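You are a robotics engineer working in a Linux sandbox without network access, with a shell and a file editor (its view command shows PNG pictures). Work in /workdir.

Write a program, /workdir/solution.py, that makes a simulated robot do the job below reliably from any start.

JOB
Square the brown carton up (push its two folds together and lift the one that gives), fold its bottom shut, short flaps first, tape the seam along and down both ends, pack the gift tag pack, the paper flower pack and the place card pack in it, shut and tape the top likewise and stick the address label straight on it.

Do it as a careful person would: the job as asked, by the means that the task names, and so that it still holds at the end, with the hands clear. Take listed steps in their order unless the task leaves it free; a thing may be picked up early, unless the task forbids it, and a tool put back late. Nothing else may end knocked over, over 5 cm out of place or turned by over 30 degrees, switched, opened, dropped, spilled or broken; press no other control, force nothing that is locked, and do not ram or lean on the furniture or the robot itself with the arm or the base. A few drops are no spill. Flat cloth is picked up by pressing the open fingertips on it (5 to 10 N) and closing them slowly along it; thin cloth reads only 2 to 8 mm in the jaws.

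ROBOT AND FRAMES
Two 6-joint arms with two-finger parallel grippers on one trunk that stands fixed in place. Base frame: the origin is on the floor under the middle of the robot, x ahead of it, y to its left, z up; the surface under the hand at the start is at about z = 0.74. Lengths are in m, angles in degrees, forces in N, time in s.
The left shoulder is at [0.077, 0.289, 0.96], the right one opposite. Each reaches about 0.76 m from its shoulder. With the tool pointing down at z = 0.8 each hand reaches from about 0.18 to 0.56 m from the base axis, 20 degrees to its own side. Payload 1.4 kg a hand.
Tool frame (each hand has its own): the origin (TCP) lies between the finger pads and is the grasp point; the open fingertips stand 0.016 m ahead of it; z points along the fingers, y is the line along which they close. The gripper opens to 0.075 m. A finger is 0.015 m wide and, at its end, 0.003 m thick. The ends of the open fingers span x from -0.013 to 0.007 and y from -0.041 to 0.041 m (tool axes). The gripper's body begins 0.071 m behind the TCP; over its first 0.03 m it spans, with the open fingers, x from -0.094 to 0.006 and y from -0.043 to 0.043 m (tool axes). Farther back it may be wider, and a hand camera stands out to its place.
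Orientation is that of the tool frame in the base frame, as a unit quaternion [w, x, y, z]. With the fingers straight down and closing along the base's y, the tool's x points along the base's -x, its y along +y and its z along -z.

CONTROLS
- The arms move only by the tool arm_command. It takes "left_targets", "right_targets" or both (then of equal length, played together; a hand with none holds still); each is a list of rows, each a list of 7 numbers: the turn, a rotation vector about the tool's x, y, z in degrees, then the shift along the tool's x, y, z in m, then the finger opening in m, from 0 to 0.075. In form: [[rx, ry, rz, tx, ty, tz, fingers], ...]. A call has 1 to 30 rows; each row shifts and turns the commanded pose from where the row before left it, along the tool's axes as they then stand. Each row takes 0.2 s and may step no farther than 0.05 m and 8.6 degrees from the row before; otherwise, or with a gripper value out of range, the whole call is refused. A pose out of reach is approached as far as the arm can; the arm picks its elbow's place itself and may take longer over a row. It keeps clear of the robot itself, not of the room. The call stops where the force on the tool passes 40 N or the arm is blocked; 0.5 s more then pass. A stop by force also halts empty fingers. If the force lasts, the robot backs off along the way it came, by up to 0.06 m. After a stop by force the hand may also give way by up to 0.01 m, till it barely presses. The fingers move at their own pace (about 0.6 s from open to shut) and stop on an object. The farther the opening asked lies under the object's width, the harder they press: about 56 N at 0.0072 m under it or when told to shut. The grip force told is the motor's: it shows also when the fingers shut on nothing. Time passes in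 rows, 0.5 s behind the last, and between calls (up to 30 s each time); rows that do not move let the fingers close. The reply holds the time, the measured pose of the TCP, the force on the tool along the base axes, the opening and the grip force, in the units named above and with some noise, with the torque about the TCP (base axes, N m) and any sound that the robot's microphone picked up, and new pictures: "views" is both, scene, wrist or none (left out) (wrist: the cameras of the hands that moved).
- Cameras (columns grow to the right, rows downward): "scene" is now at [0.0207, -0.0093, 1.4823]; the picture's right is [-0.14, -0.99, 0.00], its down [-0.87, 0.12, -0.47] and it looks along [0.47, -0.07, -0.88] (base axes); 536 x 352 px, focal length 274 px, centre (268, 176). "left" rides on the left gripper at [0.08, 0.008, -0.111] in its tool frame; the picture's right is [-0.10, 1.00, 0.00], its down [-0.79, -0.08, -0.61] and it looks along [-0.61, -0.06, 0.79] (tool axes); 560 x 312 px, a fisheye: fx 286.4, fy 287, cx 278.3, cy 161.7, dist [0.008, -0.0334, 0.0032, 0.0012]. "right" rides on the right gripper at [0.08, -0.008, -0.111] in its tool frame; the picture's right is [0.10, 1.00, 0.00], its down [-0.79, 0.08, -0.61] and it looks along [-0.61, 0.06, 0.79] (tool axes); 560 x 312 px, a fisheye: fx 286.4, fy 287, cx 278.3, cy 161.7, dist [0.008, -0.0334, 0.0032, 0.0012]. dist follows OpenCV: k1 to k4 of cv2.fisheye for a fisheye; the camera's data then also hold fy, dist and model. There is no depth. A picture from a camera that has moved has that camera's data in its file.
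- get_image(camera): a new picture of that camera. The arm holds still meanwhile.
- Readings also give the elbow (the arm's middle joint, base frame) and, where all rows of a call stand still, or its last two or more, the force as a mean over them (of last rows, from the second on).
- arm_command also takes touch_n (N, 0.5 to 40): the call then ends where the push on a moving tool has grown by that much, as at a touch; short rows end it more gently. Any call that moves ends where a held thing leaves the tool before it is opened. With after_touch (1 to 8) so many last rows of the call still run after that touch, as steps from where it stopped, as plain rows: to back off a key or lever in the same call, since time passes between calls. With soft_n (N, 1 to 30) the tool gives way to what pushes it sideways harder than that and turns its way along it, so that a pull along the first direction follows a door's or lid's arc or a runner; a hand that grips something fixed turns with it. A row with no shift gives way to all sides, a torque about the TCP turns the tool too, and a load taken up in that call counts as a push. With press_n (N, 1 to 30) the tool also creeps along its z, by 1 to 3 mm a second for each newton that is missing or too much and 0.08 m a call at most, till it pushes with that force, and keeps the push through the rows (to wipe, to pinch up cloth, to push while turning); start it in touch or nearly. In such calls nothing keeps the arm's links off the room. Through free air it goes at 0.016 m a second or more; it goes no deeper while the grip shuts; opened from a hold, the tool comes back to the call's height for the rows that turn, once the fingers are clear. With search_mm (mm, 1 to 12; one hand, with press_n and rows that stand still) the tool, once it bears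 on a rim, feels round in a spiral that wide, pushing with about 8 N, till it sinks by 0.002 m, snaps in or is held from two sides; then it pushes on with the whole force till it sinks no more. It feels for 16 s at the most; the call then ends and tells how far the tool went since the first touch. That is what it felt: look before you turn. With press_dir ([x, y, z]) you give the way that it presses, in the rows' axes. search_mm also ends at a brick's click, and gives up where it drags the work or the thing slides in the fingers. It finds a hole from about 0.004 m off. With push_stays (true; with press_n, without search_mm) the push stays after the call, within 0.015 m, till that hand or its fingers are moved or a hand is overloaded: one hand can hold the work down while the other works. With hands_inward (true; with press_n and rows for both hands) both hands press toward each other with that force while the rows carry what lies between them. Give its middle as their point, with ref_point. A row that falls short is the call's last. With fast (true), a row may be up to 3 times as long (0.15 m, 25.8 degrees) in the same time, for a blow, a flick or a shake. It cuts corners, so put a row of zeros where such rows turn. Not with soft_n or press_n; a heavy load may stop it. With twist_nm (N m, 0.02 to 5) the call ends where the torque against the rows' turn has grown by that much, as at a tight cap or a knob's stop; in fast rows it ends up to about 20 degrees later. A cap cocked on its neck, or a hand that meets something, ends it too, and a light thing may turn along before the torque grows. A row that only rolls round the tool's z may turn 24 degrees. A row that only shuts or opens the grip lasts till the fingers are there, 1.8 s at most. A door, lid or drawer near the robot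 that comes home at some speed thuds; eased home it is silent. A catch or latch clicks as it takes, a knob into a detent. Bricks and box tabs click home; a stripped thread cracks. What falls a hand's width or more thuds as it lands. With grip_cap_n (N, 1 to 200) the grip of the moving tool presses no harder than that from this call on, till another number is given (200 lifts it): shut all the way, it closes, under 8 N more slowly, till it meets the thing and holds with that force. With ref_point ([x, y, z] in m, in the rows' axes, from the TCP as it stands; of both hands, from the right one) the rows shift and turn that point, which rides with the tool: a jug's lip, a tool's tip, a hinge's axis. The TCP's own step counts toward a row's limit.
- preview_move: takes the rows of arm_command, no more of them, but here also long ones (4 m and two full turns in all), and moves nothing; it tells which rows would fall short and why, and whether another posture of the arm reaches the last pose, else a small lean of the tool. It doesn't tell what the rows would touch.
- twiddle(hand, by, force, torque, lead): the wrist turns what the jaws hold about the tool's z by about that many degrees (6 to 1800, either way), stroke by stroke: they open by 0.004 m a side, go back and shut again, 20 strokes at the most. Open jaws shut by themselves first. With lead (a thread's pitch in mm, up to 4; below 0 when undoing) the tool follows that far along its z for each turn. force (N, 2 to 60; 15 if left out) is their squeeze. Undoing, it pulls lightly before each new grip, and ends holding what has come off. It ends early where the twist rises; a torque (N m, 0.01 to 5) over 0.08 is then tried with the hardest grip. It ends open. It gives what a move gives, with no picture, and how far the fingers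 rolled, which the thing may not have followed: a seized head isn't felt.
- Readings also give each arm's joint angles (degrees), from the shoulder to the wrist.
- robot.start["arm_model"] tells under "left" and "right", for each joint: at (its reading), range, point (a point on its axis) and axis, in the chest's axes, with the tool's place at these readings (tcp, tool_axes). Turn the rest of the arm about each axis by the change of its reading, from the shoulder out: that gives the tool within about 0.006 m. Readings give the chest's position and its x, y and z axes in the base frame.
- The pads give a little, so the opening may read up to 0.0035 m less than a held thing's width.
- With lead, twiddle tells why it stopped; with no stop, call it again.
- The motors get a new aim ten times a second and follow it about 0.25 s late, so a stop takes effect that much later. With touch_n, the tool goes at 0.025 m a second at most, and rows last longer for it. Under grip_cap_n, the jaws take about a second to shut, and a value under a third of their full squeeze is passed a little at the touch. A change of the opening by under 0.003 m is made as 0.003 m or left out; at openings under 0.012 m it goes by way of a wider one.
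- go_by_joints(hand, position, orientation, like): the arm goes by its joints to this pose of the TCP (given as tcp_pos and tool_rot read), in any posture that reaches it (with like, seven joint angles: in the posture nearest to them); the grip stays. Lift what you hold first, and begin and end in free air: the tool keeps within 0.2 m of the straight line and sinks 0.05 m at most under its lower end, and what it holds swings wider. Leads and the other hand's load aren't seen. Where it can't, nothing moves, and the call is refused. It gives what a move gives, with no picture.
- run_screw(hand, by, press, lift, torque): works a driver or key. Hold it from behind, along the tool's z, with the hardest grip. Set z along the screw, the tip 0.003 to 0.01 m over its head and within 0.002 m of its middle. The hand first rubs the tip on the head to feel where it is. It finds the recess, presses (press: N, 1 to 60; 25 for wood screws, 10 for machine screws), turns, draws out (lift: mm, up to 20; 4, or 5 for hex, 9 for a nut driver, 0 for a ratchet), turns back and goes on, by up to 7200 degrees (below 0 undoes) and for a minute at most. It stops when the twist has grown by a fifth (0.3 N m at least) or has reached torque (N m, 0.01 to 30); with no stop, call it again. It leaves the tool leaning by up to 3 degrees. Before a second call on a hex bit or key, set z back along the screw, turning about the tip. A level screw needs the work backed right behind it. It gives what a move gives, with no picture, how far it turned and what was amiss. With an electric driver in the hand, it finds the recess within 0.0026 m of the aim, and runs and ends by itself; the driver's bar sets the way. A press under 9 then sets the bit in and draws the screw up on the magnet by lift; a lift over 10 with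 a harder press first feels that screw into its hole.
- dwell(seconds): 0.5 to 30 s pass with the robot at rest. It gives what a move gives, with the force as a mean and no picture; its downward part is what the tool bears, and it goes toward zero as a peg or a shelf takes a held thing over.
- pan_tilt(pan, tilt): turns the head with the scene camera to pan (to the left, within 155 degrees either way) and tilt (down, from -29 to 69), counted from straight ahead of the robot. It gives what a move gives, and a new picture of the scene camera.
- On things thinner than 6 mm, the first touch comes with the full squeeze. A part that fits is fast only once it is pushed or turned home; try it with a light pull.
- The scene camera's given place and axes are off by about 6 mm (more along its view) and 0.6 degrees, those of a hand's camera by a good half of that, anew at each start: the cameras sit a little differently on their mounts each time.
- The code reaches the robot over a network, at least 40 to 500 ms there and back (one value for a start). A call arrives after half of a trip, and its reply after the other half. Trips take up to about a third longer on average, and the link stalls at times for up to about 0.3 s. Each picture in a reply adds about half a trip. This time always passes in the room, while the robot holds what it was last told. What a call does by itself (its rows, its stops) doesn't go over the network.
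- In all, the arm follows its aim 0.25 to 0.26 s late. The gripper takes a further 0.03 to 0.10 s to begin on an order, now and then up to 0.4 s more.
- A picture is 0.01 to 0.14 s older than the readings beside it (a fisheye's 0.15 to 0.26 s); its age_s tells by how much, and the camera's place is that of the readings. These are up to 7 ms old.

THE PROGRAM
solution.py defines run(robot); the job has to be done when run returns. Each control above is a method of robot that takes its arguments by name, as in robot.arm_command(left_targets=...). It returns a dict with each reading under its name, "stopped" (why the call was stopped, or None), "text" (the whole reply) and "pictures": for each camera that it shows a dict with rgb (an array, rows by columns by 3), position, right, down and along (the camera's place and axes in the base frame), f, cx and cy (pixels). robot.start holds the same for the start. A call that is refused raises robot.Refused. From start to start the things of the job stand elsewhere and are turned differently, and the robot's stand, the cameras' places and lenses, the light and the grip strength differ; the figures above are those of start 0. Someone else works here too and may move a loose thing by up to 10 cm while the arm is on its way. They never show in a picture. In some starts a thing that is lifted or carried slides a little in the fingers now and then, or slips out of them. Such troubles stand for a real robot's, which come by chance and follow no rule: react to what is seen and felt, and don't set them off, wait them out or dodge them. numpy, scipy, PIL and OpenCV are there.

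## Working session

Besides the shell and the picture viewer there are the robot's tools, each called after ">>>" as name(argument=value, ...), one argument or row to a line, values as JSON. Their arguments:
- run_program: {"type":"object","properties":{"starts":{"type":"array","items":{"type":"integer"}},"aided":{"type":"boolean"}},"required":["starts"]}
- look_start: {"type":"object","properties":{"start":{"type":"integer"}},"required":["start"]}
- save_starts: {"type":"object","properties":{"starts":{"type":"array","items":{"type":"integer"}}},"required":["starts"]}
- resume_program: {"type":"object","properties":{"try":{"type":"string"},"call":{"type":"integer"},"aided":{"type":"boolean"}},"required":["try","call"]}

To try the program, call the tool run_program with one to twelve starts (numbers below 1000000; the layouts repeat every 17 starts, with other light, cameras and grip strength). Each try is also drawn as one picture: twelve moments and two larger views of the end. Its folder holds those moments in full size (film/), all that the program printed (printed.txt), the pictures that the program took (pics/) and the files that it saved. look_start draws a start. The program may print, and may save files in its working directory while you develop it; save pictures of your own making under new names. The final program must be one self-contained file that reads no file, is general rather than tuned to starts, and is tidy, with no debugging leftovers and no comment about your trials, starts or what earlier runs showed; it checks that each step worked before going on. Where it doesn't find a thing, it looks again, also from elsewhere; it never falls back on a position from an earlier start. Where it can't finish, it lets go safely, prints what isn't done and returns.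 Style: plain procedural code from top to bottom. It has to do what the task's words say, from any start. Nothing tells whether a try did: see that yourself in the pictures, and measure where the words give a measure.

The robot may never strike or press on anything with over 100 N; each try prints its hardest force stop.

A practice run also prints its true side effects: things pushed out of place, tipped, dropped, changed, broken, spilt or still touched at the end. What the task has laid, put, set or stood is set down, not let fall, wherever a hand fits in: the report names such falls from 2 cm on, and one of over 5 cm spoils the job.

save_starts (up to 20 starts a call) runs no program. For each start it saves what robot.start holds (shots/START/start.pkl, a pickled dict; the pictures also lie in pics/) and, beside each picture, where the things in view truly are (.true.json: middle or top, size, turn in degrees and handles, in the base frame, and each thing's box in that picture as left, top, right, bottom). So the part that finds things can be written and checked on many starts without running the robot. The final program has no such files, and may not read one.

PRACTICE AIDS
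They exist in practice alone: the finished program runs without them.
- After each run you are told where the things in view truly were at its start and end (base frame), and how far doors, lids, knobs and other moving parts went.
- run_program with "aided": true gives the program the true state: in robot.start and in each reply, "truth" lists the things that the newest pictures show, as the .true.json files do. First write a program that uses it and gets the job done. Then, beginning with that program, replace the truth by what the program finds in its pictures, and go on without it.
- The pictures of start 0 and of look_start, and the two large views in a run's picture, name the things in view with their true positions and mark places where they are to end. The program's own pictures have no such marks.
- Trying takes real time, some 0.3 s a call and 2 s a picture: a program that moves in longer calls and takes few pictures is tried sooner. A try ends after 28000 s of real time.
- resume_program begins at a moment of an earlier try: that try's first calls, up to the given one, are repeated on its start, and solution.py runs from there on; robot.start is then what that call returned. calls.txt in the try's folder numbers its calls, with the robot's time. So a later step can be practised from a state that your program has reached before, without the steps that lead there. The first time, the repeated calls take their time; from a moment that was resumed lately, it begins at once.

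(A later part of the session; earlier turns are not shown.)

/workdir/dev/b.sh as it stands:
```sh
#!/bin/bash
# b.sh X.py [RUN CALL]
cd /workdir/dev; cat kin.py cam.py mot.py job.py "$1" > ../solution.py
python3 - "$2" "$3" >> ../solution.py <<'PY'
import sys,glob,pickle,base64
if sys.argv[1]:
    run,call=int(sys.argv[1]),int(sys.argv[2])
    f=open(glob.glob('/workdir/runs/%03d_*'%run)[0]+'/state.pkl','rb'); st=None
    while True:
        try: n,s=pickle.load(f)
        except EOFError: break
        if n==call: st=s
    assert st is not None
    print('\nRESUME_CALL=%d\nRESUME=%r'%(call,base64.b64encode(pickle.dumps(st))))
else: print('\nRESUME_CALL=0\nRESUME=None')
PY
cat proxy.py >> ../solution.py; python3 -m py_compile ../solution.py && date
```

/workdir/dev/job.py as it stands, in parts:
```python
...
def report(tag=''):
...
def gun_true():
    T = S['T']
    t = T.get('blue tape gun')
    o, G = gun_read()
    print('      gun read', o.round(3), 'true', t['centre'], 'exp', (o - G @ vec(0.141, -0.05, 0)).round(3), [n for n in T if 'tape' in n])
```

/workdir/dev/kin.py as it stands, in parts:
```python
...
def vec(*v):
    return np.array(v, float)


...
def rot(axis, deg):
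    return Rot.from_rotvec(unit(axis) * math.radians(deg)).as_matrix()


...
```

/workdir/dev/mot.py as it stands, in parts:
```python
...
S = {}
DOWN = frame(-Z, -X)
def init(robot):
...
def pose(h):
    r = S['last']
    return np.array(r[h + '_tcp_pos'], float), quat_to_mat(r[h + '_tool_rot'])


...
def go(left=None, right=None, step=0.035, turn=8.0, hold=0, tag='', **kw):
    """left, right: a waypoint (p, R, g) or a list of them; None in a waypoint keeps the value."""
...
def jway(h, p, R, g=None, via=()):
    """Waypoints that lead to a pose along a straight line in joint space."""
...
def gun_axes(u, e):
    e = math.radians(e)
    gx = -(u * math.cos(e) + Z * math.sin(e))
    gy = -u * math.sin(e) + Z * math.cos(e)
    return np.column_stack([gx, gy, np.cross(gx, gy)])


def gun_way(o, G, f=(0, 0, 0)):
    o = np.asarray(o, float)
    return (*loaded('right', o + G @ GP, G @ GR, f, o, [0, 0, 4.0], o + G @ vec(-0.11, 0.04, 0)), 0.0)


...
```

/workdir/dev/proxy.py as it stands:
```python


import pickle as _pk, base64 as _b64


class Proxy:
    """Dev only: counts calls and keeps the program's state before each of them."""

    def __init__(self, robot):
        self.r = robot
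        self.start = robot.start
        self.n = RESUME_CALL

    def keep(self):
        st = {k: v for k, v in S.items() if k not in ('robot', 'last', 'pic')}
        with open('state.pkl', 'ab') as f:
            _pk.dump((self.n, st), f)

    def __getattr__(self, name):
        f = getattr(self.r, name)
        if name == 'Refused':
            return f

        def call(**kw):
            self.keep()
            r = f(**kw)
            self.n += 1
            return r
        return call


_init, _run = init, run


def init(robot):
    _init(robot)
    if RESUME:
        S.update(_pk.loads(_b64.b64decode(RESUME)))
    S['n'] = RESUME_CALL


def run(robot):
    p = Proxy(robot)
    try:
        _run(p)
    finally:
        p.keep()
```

>>> resume_program(
  try="runs/033_start0",
  call=67,
  aided=true,
)

```text
start 0: the program ran to its end; ended at 175 s after 17 calls; force stops 0; side effects: order carton back bottom is still touched; order carton front bottom is still touched; order gun is still touched; picture: runs/034_start0/film.png
truly, at the start (base frame, m): brown carton middle [0.417, -0.15, 0.742], turned -90.0 degrees; gift tag pack middle [0.37, 0.026, 0.752], turned 28.0 degrees; brown carton inside top [0.377, -0.15, 0.818], turned -90.0 degrees; paper flower pack middle [0.328, 0.137, 0.757], turned -158.0 degrees; place card pack middle [0.443, 0.137, 0.755], turned -147.0 degrees; address label middle [0.544, 0.1, 0.815], turned -90.0 degrees; brown carton front bottom flap middle [0.333, -0.15, 0.742], turned to 0.0 degrees (shut 90.0, open 0.0); brown carton left bottom flap middle [0.337, -0.115, 0.748], turned to 0.0 degrees (shut 90.0, open 0.0); brown carton back bottom flap middle [0.333, -0.3, 0.751], turned to 0.0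 degrees (shut 90.0, open 0.0); brown carton left wall middle [0.417, -0.115, 0.748], turned to 2.0 degrees (shut 90.0, open 0.0); brown carton back wall middle [0.417, -0.3, 0.751], turned to 178.0 degrees (shut 90.0, open 0.0); brown carton front top flap middle [0.501, -0.15, 0.742], turned to 0.0 degrees (shut 90.0, open 0.0); brown carton left top flap middle [0.497, -0.115, 0.748], turned to 0.0 degrees (shut 90.0, open 0.0); brown carton back top flap middle [0.501, -0.3, 0.751], turned to 0.0 degrees (shut 90.0, open 0.0); label feeder middle [0.577, 0.1, 0.777], turned -90.0 degrees; blue tape gun middle [0.457, -0.515, 0.769], turned 0.0 degrees
truly, at the end (base frame, m): brown carton middle [0.378, -0.108, 0.861], turned -93.0 degrees; gift tag pack middle [0.37, 0.026, 0.752], turned 28.0 degrees; brown carton inside top [0.454, -0.112, 0.901], turned -93.0 degrees; paper flower pack middle [0.328, 0.137, 0.757], turned -158.0 degrees; place card pack middle [0.443, 0.137, 0.755], turned -147.0 degrees; address label middle [0.544, 0.1, 0.815], turned -90.0 degrees; brown carton left bottom flap middle [0.457, -0.042, 0.901], turned to 92.7 degrees (shut 90.0, open 0.0); brown carton front bottom flap middle [0.416, -0.11, 0.907], turned to 90.4 degrees (shut 90.0, open 0.0); brown carton back bottom flap middle [0.493, -0.121, 0.907], turned to 90.3 degrees (shut 90.0, open 0.0); blue tape gun middle [0.438, -0.215, 1.035], turned -114.0 degrees; brown carton left wall middle [0.461, -0.004, 0.861], turned to 87.4 degrees (shut 90.0, open 0.0); brown carton back wall middle [0.531, -0.124, 0.861], turned to 92.6 degrees (shut 90.0, open 0.0); brown carton right bottom flap middle [0.451, -0.189, 0.903], turned to 90.6 degrees (shut 90.0, open 0.0); brown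 carton left top flap middle [0.461, -0.004, 0.781], turned to 0.0 degrees (shut 90.0, open 0.0); brown carton back top flap middle [0.528, -0.124, 0.778], turned to 4.4 degrees (shut 90.0, open 0.0); brown carton front top flap middle [0.378, -0.108, 0.778], turned to 1.0 degrees (shut 90.0, open 0.0)
truly, parts that move: brown carton front bottom flap turns from 90 (shut) to 0 (open) degrees: 0 at the start, -1.3 to 90.4 on the way, 90.4 at the end; brown carton left bottom flap turns from 90 (shut) to 0 (open) degrees: 0 at the start, 0 to 152.9 on the way, 92.7 at the end; brown carton back bottom flap turns from 90 (shut) to 0 (open) degrees: 0 at the start, -1.9 to 90.3 on the way, 90.3 at the end; brown carton left wall turns from 90 (shut) to 0 (open) degrees: 2 at the start, 2 to 87.6 on the way, 87.4 at the end; brown carton back wall turns from 90 (shut) to 0 (open) degrees: 178 at the start, 92.4 to 178 on the way, 92.6 at the end; brown carton front top flap turns from 90 (shut) to 0 (open) degrees: 0 at the start, -5.2 to 4.5 on the way, 1 at the end; brown carton left top flap turns from 90 (shut) to 0 (open) degrees: 0 at the start, 0 to 0 on the way, 0 at the end; brown carton back top flap turns from 90 (shut) to 0 (open) degrees: 0 at the start, 0 to 16 on the way, 4.4 at the end
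#68 t144  l [ 0.457 -0.059  0.997] e [ 1. -0. -1.] [ 0. -0.  0.] F [5.4, -3.3, 1.2] g 0.0446 0.0
#69 t146  l [ 0.456 -0.062  0.924] e [ 12. -25.  29.] [-9. -4. -3.] F [0.6, -1.0, 17.3] g 0.0446 0.1
#70 pic scene
    held wall [87.4] [0.377, -0.125, 0.861] -92.0 90 in [0.454, -0.127, 0.901] bB 90 fB 90 lB 93 rB 90 bT 4 fT 2 lT -0 []
   !! reach right -9.0 [-25.  26.  80.  92.  47. -29.]
#71 t148  r [ 0.368 -0.31   0.996] e [ 8. 20. -4.] [-1. -1. -0.] F [-1.8, 1.9, -1.3] g 0.0 43.1
     right hand out of reach, approached as far as the arm can: row 4 (row 4: joint 4 at its end (1 is at the shoulder); short by 0.02 m and 0.0 degrees)
   !! reach right -1.8 [-23.  24.  84.  85.  48. -19.]
#72 t152  r [ 0.356 -0.567  0.861] e [-8.  2. -1.] [1. 1. 0.] F [-1.8, 2.2, -0.8] g 0.0599 0.0
#73 t154  r [ 0.354 -0.566  0.762] e [-10.   3.   0.] [1. 1. 0.] F [-1.4, 2.5, 1.2] g 0.0599 0.1
#74 t156  r [ 0.355 -0.568  0.761] e [-9.  1. -1.] [0. 1. 0.] F [1.4, -0.9, 0.2] g 0.0219 56.4
#75 t157  r [ 0.358 -0.571  0.932] e [-13.  -5.  -4.] [-1.  4. -0.] F [-1.0, 0.5, -6.7] g 0.0219 56.3
#77 t165  r [ 0.454 -0.311  1.158] e [ -2.  -0. -19.] [ 1.  6. -0.] F [3.1, -0.3, -2.7] g 0.0219 56.0
#78 t167  r [ 0.45  -0.293  1.058] e [ -8.   2. -19.] [1. 6. 0.] F [-0.2, -0.1, -2.4] g 0.0219 56.0
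#79 pic scene
    by wall [87.4] [0.377, -0.125, 0.861] -92.0 90 in [0.454, -0.127, 0.901] bB 90 fB 90 lB 93 rB 90 bT 4 fT 2 lT -0 []
      gun read [ 0.441 -0.271  0.862] true [0.445, -0.314, 0.989] exp [ 0.442 -0.313  1.005] ['blue tape gun']
#80 t169  r [ 0.451 -0.273  1.057] e [ -8. -13. -24.] [-4.  6. -3.] F [-2.2, -5.1, -5.4] g 0.0219 55.9
#81 pic scene
    wall wall [87.4] [0.378, -0.124, 0.861] -92.0 90 in [0.454, -0.127, 0.901] bB 90 fB 90 lB 93 rB 90 bT 4 lT -0 []
      gun read [ 0.443 -0.251  0.86 ] true [0.447, -0.297, 0.988] exp [ 0.443 -0.293  1.004] ['blue tape gun']
#82 t171  r [ 0.453 -0.272  1.106] e [ -5. -13. -25.] [-5.  7. -3.] F [0.6, -3.0, -6.2] g 0.0219 56.3
#83 t175  r [ 0.449 -0.171  1.085] e [-10. -23. -19.] [-9.  6. -4.] F [-1.6, -7.4, -2.8] g 0.0219 56.0
#84 pic scene
    top wall [87.4] [0.378, -0.108, 0.861] -93.0 90 in [0.454, -0.112, 0.901] bB 90 fB 90 lB 93 rB 91 bT 4 fT 1 lT 0 []
      gun read [ 0.411 -0.228  0.899] true [0.438, -0.215, 1.035] exp [ 0.433 -0.21   1.046] ['blue tape gun']
```

```bash
cd /workdir/dev; python3 v.py last 3 0.9 r-4: s-1 s-3
```

```text
/workdir/runs/034_start0 12 (1512, 632)
```

View /workdir/pics/a.png

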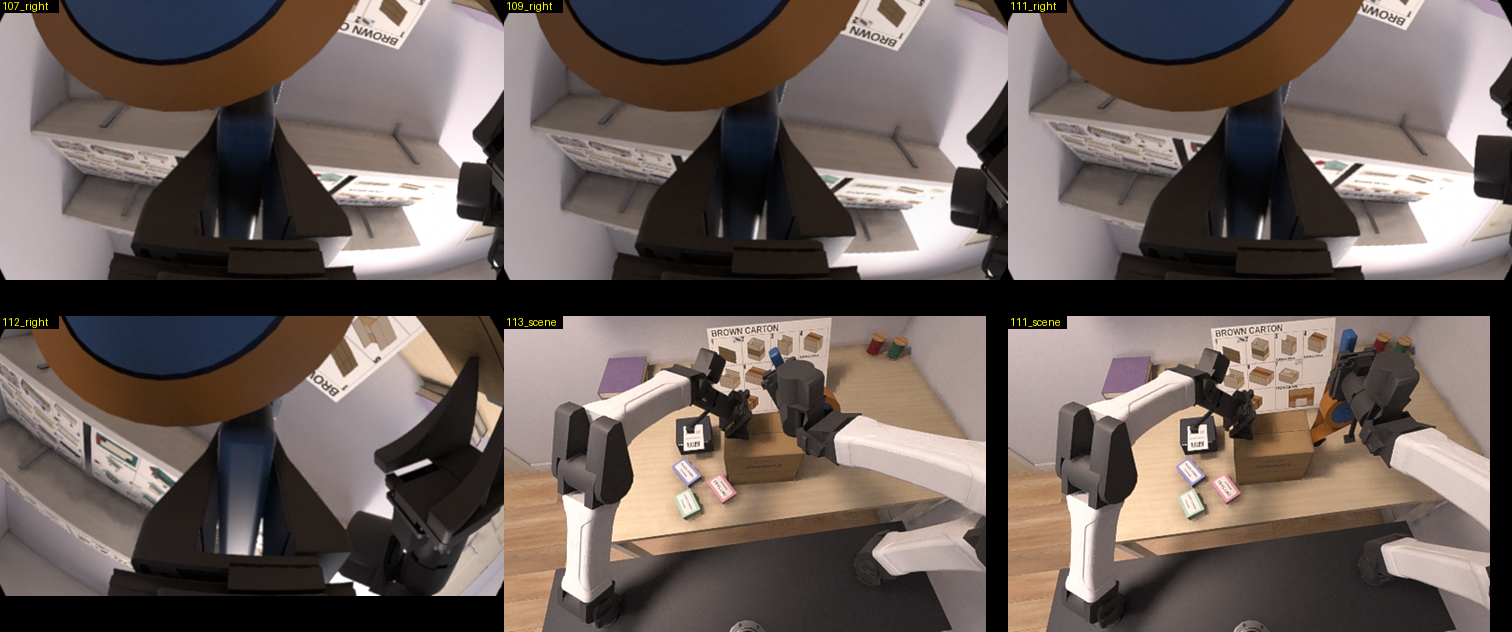

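```bash
cd /workdir/dev; ls ../runs/034*/ ../runs/034*/film; python3 v.py last 3 3 s-5:@270,60,410,190 f-1@270,60,450,220
```

```text
../runs/034_start0/:
calls.txt
film
film.png
log.pkl
pics
printed.txt
solution.py
state.pkl

../runs/034_start0/film:
00_116s.png
01_125s.png
02_139s.png
03_154s.png
04_164s.png
05_167s.png
06_167s.png
07_169s.png
08_169s.png
09_175s.png
10_175s.png
11_175s.png
/workdir/runs/034_start0 12 (1620, 960)
```

View /workdir/pics/a.png

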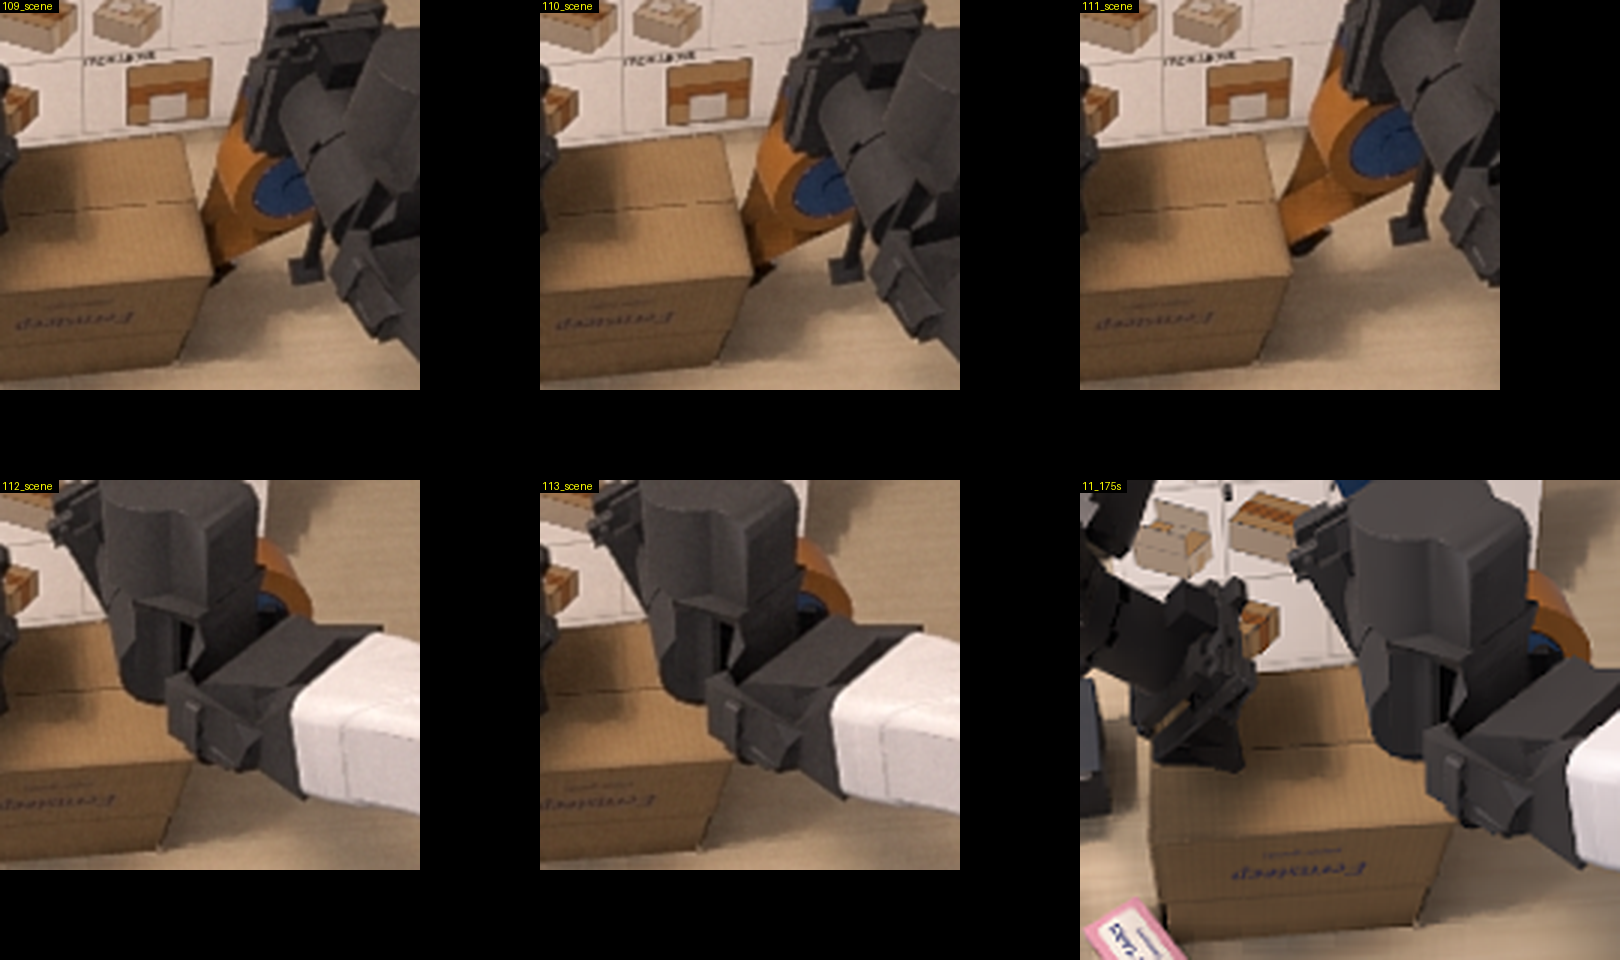

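```bash
cd /workdir/dev; cat > p2.py <<'E'


def run(robot):
    init(robot); S['quiet'] = 0
    c, yaw, rim = vec(0.4535, -0.1305, 0), -2, 0.907
    W = rot(Z, yaw); u = W @ Y
    def at(s, z): return c + u * s + Z * (rim + z + 0.016) + X * 0.012
    go(right=gun_way(at(-0.124, -0.04), gun_axes(u, 86), u * 6), step=0.01, hold=2)
    go(right=gun_way(at(-0.124, 0.0), gun_axes(u, 86), u * 4), step=0.01)
    print(S['last']['text'][-400:])
    go(right=[gun_way(at(-0.120, 0.011), gun_axes(u, 80), u * 2 - Z * 2), gun_way(at(-0.108, 0.0145), gun_axes(u, 75), u * 1 - Z * 4), gun_way(at(-0.06, 0.0135), gun_axes(u, 70), u * 2 - Z * 8)], step=0.01)
    report('top'); gun_true()
    go(right=gun_way(at(-0.03, 0.0135), gun_axes(u, 70), u * 2 - Z * 8), step=0.01)
    go(right=gun_way(at(-0.03, 0.06), gun_axes(u, 80)), step=0.01, hold=2)
    report('lifted'); gun_true()
    go(right=gun_way(at(-0.15, 0.06), gun_axes(u, 86)), step=0.02, hold=2)
    report('back'); gun_true()
E
./b.sh p2.py 34 81
```

```text
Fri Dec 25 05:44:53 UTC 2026
```

>>> resume_program(
  try="runs/034_start0",
  call=81,
  aided=true,
)

```text
start 0: the program ran to its end; ended at 183 s after 9 calls; force stops 0; side effects: order carton back bottom is still touched; order carton front bottom is still touched; order gun is still touched; picture: runs/035_start0/film.png
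truly, at the start (base frame, m): brown carton middle [0.417, -0.15, 0.742], turned -90.0 degrees; gift tag pack middle [0.37, 0.026, 0.752], turned 28.0 degrees; brown carton inside top [0.377, -0.15, 0.818], turned -90.0 degrees; paper flower pack middle [0.328, 0.137, 0.757], turned -158.0 degrees; place card pack middle [0.443, 0.137, 0.755], turned -147.0 degrees; address label middle [0.544, 0.1, 0.815], turned -90.0 degrees; brown carton front bottom flap middle [0.333, -0.15, 0.742], turned to 0.0 degrees (shut 90.0, open 0.0); brown carton left bottom flap middle [0.337, -0.115, 0.748], turned to 0.0 degrees (shut 90.0, open 0.0); brown carton back bottom flap middle [0.333, -0.3, 0.751], turned to 0.0 degrees (shut 90.0, open 0.0); brown carton left wall middle [0.417, -0.115, 0.748], turned to 2.0 degrees (shut 90.0, open 0.0); brown carton back wall middle [0.417, -0.3, 0.751], turned to 178.0 degrees (shut 90.0, open 0.0); brown carton front top flap middle [0.501, -0.15, 0.742], turned to 0.0 degrees (shut 90.0, open 0.0); brown carton left top flap middle [0.497, -0.115, 0.748], turned to 0.0 degrees (shut 90.0, open 0.0); brown carton back top flap middle [0.501, -0.3, 0.751], turned to 0.0 degrees (shut 90.0, open 0.0); label feeder middle [0.577, 0.1, 0.777], turned -90.0 degrees; blue tape gun middle [0.457, -0.515, 0.769], turned 0.0 degrees
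truly, at the end (base frame, m): brown carton middle [0.378, -0.124, 0.861], turned -92.0 degrees; gift tag pack middle [0.37, 0.026, 0.752], turned 28.0 degrees; brown carton inside top [0.455, -0.127, 0.901], turned -92.0 degrees; paper flower pack middle [0.328, 0.137, 0.757], turned -158.0 degrees; place card pack middle [0.443, 0.137, 0.755], turned -147.0 degrees; address label middle [0.544, 0.1, 0.815], turned -90.0 degrees; brown carton left bottom flap middle [0.456, -0.057, 0.901], turned to 92.7 degrees (shut 90.0, open 0.0); brown carton left wall middle [0.459, -0.019, 0.861], turned to 87.4 degrees (shut 90.0, open 0.0); blue tape gun middle [0.461, -0.321, 1.113], turned -153.0 degrees; brown carton front bottom flap middle [0.416, -0.126, 0.907], turned to 90.4 degrees (shut 90.0, open 0.0); brown carton back bottom flap middle [0.493, -0.135, 0.907], turned to 90.3 degrees (shut 90.0, open 0.0); brown carton back wall middle [0.531, -0.137, 0.861], turned to 92.6 degrees (shut 90.0, open 0.0); brown carton right bottom flap middle [0.454, -0.204, 0.903], turned to 90.6 degrees (shut 90.0, open 0.0); brown carton left top flap middle [0.459, -0.019, 0.781], turned to -0.0 degrees (shut 90.0, open 0.0); brown carton front top flap middle [0.379, -0.124, 0.778], turned to 1.1 degrees (shut 90.0, open 0.0); label feeder middle [0.577, 0.1, 0.777], turned -90.0 degrees
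truly, parts that move: brown carton front bottom flap turns from 90 (shut) to 0 (open) degrees: 0 at the start, 0 to 90.4 on the way, 90.4 at the end; brown carton left bottom flap turns from 90 (shut) to 0 (open) degrees: 0 at the start, 0 to 92.8 on the way, 92.7 at the end; brown carton back bottom flap turns from 90 (shut) to 0 (open) degrees: 0 at the start, 0 to 90.3 on the way, 90.3 at the end; brown carton left wall turns from 90 (shut) to 0 (open) degrees: 2 at the start, 2 to 87.4 on the way, 87.4 at the end; brown carton back wall turns from 90 (shut) to 0 (open) degrees: 178 at the start, 92.6 to 178 on the way, 92.6 at the end; brown carton front top flap turns from 90 (shut) to 0 (open) degrees: 0 at the start, 0 to 2 on the way, 1.1 at the end; brown carton left top flap turns from 90 (shut) to 0 (open) degrees: 0 at the start, 0 to 0 on the way, -0 at the end; brown carton back top flap turns from 90 (shut) to 0 (open) degrees: 0 at the start, 0 to 0 on the way, 0 at the end
#82 t171  r [ 0.463 -0.272  1.08 ] e [ -8. -20. -29.] [-7.  8. -5.] F [-0.6, -5.0, -5.0] g 0.0219 56.2
     heard: rip
#83 t172  r [ 0.466 -0.272  1.127] e [ -4. -12. -20.] [-4.  6. -3.] F [1.0, -2.4, -4.0] g 0.0219 56.3
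     heard: rip
 [-0.5, 0.09, 0.01]
right_finger_gap: 0.0219
right_gripper_force: 56.3
right_joint angles: [8.2, -22.8, 0.0, 133.7, -20.6, 99.5, -2.9]
right_elbow: [-0.0209, -0.3119, 1.2029]
right joints allow a turn about the tool's z of: [110.0, -110.0]
chest position: [-0.0002, -0.0002, 0.9599]
chest axes: [[1.0, 0.0, 0.0002], [0.0, 1.0, 0.0001], [-0.0002, -0.0001, 1.0]]
head pan, tilt: [-7.9, 61.8]
heard: rip
#84 t176  r [ 0.469 -0.152  1.128] e [-2. -3.  8.] [-0. -0. -1.] F [-0.7, -3.5, 1.3] g 0.0219 55.8
     heard: rip, rip
#85 pic scene
    top wall [87.4] [0.378, -0.124, 0.861] -92.0 90 in [0.455, -0.127, 0.901] bB 90 fB 90 lB 93 rB 91 fT 1 lT -0 []
      gun read [ 0.455 -0.182  0.933] true [0.465, -0.187, 1.071] exp [ 0.459 -0.185  1.082] ['blue tape gun']
#86 t177  r [ 0.47  -0.119  1.127] e [-2. -1.  6.] [-0.  1. -0.] F [1.6, 0.2, 3.8] g 0.0219 56.5
     heard: rip
#87 t180  r [ 0.471 -0.159  1.182] e [ -1.   0. -16.] [-1.  5.  0.] F [0.6, 0.2, -4.7] g 0.0219 56.0
#88 pic scene
    lifted wall [87.4] [0.378, -0.124, 0.861] -92.0 90 in [0.455, -0.127, 0.901] bB 90 fB 90 lB 93 rB 91 fT 1 lT -0 []
      gun read [ 0.461 -0.156  0.985] true [0.467, -0.185, 1.117] exp [ 0.463 -0.184  1.132] ['blue tape gun']
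#89 t183  r [ 0.467 -0.301  1.182] e [ -1.  -1. -21.] [ 0.  6. -0.] F [2.1, 0.4, -3.3] g 0.0219 56.4
     heard: snap
#90 pic scene
    back wall [87.4] [0.378, -0.124, 0.861] -92.0 90 in [0.455, -0.127, 0.901] bB 90 fB 90 lB 93 rB 91 fT 1 lT -0 []
      gun read [ 0.458 -0.28   0.986] true [0.461, -0.321, 1.113] exp [ 0.458 -0.321  1.13 ] ['blue tape gun']
```

```bash
cd /workdir/dev; python3 v.py last 3 2.5 s-3:@240,50,420,200
```

```text
/workdir/runs/035_start0 4 (1350, 375)
```

View /workdir/pics/a.png

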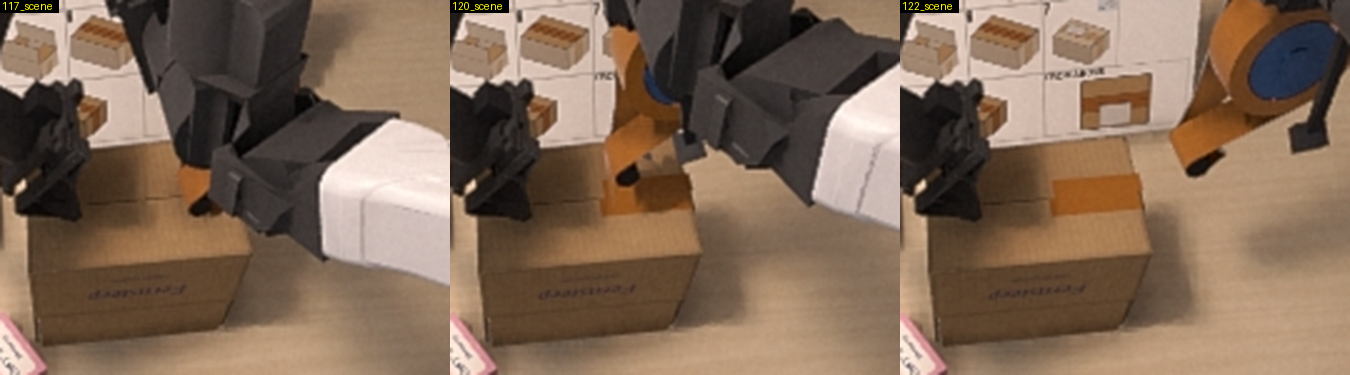

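```bash
cd /workdir/dev
cat > p2.py <<'E'


def run(robot):
    init(robot); S['quiet'] = 0
    c, yaw, rim = vec(0.4535, -0.1305, 0), -2, 0.907
    W = rot(Z, yaw); u = W @ Y
    def at(s, z): return c + u * s + Z * (rim + z + 0.012) + X * 0.0
    p, R = pose('left')
    go(left=[(p + vec(0, 0.03, 0.04), R), (p + vec(-0.02, 0.2, 0.07), R)])
    go(left=jway('left', vec(0.36, 0.46, 0.98), rot(X, -35) @ rot(Z, -20) @ DOWN), step=0.045)
    report('left gone')
    go(right=gun_way(at(0.04, 0.0135), gun_axes(u, 55), u * 2 - Z * 8), step=0.01)
    report('0.04'); gun_true()
    go(right=gun_way(at(0.095, 0.0135), gun_axes(u, 35), u * 2 - Z * 8), step=0.01)
    report('0.095'); gun_true()
    go(right=[gun_way(at(0.112, 0.0135), gun_axes(u, 25), u * 1 - Z * 5), gun_way(at(0.123, 0.008), gun_axes(u, 12), -Z * 3), gun_way(at(0.125, -0.005), gun_axes(u, 0), -u * 2 - Z * 2)], step=0.008)
    report('edge'); gun_true()
    go(right=gun_way(at(0.124, -0.05), gun_axes(u, -5), -u * 3 - Z * 2), step=0.008)
    report('wall'); gun_true()
E
./b.sh p2.py 35 86
```

```text
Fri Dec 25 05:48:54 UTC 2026
```

>>> resume_program(
  try="runs/035_start0",
  call=86,
  aided=true,
)

```text
start 0: the program ran to its end; ended at 195 s after 11 calls; force stops 0; side effects: order gun is still touched; picture: runs/036_start0/film.png
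truly, at the start (base frame, m): brown carton middle [0.417, -0.15, 0.742], turned -90.0 degrees; gift tag pack middle [0.37, 0.026, 0.752], turned 28.0 degrees; brown carton inside top [0.377, -0.15, 0.818], turned -90.0 degrees; paper flower pack middle [0.328, 0.137, 0.757], turned -158.0 degrees; place card pack middle [0.443, 0.137, 0.755], turned -147.0 degrees; address label middle [0.544, 0.1, 0.815], turned -90.0 degrees; brown carton front bottom flap middle [0.333, -0.15, 0.742], turned to 0.0 degrees (shut 90.0, open 0.0); brown carton left bottom flap middle [0.337, -0.115, 0.748], turned to 0.0 degrees (shut 90.0, open 0.0); brown carton back bottom flap middle [0.333, -0.3, 0.751], turned to 0.0 degrees (shut 90.0, open 0.0); brown carton left wall middle [0.417, -0.115, 0.748], turned to 2.0 degrees (shut 90.0, open 0.0); brown carton back wall middle [0.417, -0.3, 0.751], turned to 178.0 degrees (shut 90.0, open 0.0); brown carton front top flap middle [0.501, -0.15, 0.742], turned to 0.0 degrees (shut 90.0, open 0.0); brown carton left top flap middle [0.497, -0.115, 0.748], turned to 0.0 degrees (shut 90.0, open 0.0); brown carton back top flap middle [0.501, -0.3, 0.751], turned to 0.0 degrees (shut 90.0, open 0.0); label feeder middle [0.577, 0.1, 0.777], turned -90.0 degrees; blue tape gun middle [0.457, -0.515, 0.769], turned 0.0 degrees
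truly, at the end (base frame, m): brown carton middle [0.377, -0.132, 0.861], turned -91.0 degrees; gift tag pack middle [0.37, 0.026, 0.752], turned 28.0 degrees; brown carton inside top [0.454, -0.134, 0.901], turned -91.0 degrees; paper flower pack middle [0.328, 0.137, 0.757], turned -158.0 degrees; place card pack middle [0.443, 0.137, 0.755], turned -147.0 degrees; address label middle [0.544, 0.1, 0.815], turned -90.0 degrees; blue tape gun middle [0.468, 0.134, 0.89], turned -94.0 degrees; label feeder middle [0.577, 0.1, 0.777], turned -90.0 degrees; brown carton left wall middle [0.457, -0.025, 0.861], turned to 87.4 degrees (shut 90.0, open 0.0); brown carton left top flap middle [0.457, -0.025, 0.781], turned to -0.0 degrees (shut 90.0, open 0.0); brown carton left bottom flap middle [0.455, -0.063, 0.901], turned to 92.6 degrees (shut 90.0, open 0.0); brown carton front bottom flap middle [0.416, -0.133, 0.907], turned to 90.3 degrees (shut 90.0, open 0.0); brown carton back bottom flap middle [0.493, -0.141, 0.907], turned to 90.3 degrees (shut 90.0, open 0.0); brown carton back wall middle [0.531, -0.142, 0.861], turned to 92.6 degrees (shut 90.0, open 0.0); brown carton back top flap middle [0.528, -0.142, 0.778], turned to 4.2 degrees (shut 90.0, open 0.0); brown carton front top flap middle [0.378, -0.132, 0.778], turned to 1.0 degrees (shut 90.0, open 0.0)
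truly, parts that move: brown carton front bottom flap turns from 90 (shut) to 0 (open) degrees: 0 at the start, 0 to 90.4 on the way, 90.3 at the end; brown carton left bottom flap turns from 90 (shut) to 0 (open) degrees: 0 at the start, 0 to 92.7 on the way, 92.6 at the end; brown carton back bottom flap turns from 90 (shut) to 0 (open) degrees: 0 at the start, 0 to 90.3 on the way, 90.3 at the end; brown carton left wall turns from 90 (shut) to 0 (open) degrees: 2 at the start, 2 to 87.4 on the way, 87.4 at the end; brown carton back wall turns from 90 (shut) to 0 (open) degrees: 178 at the start, 92.6 to 178 on the way, 92.6 at the end; brown carton front top flap turns from 90 (shut) to 0 (open) degrees: 0 at the start, 0 to 1.5 on the way, 1 at the end; brown carton left top flap turns from 90 (shut) to 0 (open) degrees: 0 at the start, 0 to 0 on the way, -0 at the end; brown carton back top flap turns from 90 (shut) to 0 (open) degrees: 0 at the start, 0 to 4.6 on the way, 4.2 at the end
#87 t179  l [0.435 0.136 0.992] e [-2. -1. -1.] [0. 0. 0.] F [0.3, -0.7, -1.8] g 0.0446 0.0
   !! reach left -24.1 [-35.  42.  53. 107.  62. -61.]
#88 t182  l [0.434 0.324 0.974] e [  74. -136.   -5.] [ -2. -23. -25.] F [3.1, 1.7, 2.6] g 0.0446 0.1
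     left hand out of reach, approached as far as the arm can: row 9 (row 9: joint 4 at its end (1 is at the shoulder); short by 0.01 m and 2.0 degrees)
#89 pic scene
    left gone wall [87.4] [0.378, -0.124, 0.861] -92.0 90 in [0.455, -0.127, 0.901] bB 90 fB 90 lB 93 rB 91 bT 5 []
#90 t185  r [0.463 0.001 1.112] e [-2. -2.  3.] [-2.  2. -0.] F [-1.0, -2.5, 0.5] g 0.0219 56.0
     heard: rip, rip
#91 pic scene
    0.04 wall [87.4] [0.378, -0.124, 0.861] -92.0 90 in [0.455, -0.127, 0.901] bB 90 fB 90 lB 93 rB 91 lT -0 []
      gun read [ 0.451 -0.073  0.929] true [0.464, -0.045, 1.065] exp [ 0.455 -0.042  1.075] ['blue tape gun']
#92 t188  r [0.464 0.111 1.074] e [-6. -4.  2.] [-4.  2. -1.] F [-3.2, -5.8, -0.2] g 0.0219 55.9
     heard: rip, rip
#93 pic scene
    0.095 wall [87.4] [0.378, -0.124, 0.861] -92.0 90 in [0.455, -0.127, 0.901] bB 90 fB 90 lB 93 rB 91 bT 5 lT -0 []
      gun read [ 0.453 -0.019  0.925] true [0.468, 0.058, 1.043] exp [0.456 0.059 1.053] ['blue tape gun']
#94 t193  r [0.465 0.186 0.949] e [-7.  2. -2.] [3. 2. 0.] F [1.5, 4.4, -4.5] g 0.0219 56.0
#95 pic scene
    edge wall [87.4] [0.378, -0.128, 0.861] -92.0 90 in [0.455, -0.13, 0.901] bB 90 fB 90 lB 93 bT 4 fT 1 lT -0 []
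      gun read [ 0.446 -0.006  0.905] true [0.47, 0.134, 0.948] exp [0.455 0.132 0.963] ['blue tape gun']
#96 t195  r [0.461 0.186 0.886] e [-10.   3.  -3.] [3. 2. 1.] F [-2.6, -4.6, -2.0] g 0.0219 56.2
#97 pic scene
    wall wall [87.4] [0.377, -0.132, 0.861] -91.0 90 in [0.454, -0.134, 0.901] bB 90 fB 90 lB 93 rB 90 bT 4 fT 1 lT -0 []
      gun read [ 0.441 -0.009  0.859] true [0.468, 0.134, 0.89] exp [0.451 0.133 0.904] ['blue tape gun']
```

```bash
cd /workdir/dev; python3 v.py last 3 1.4 s-5:@100,30,440,260
```

```text
/workdir/runs/036_start0 5 (1425, 644)
```

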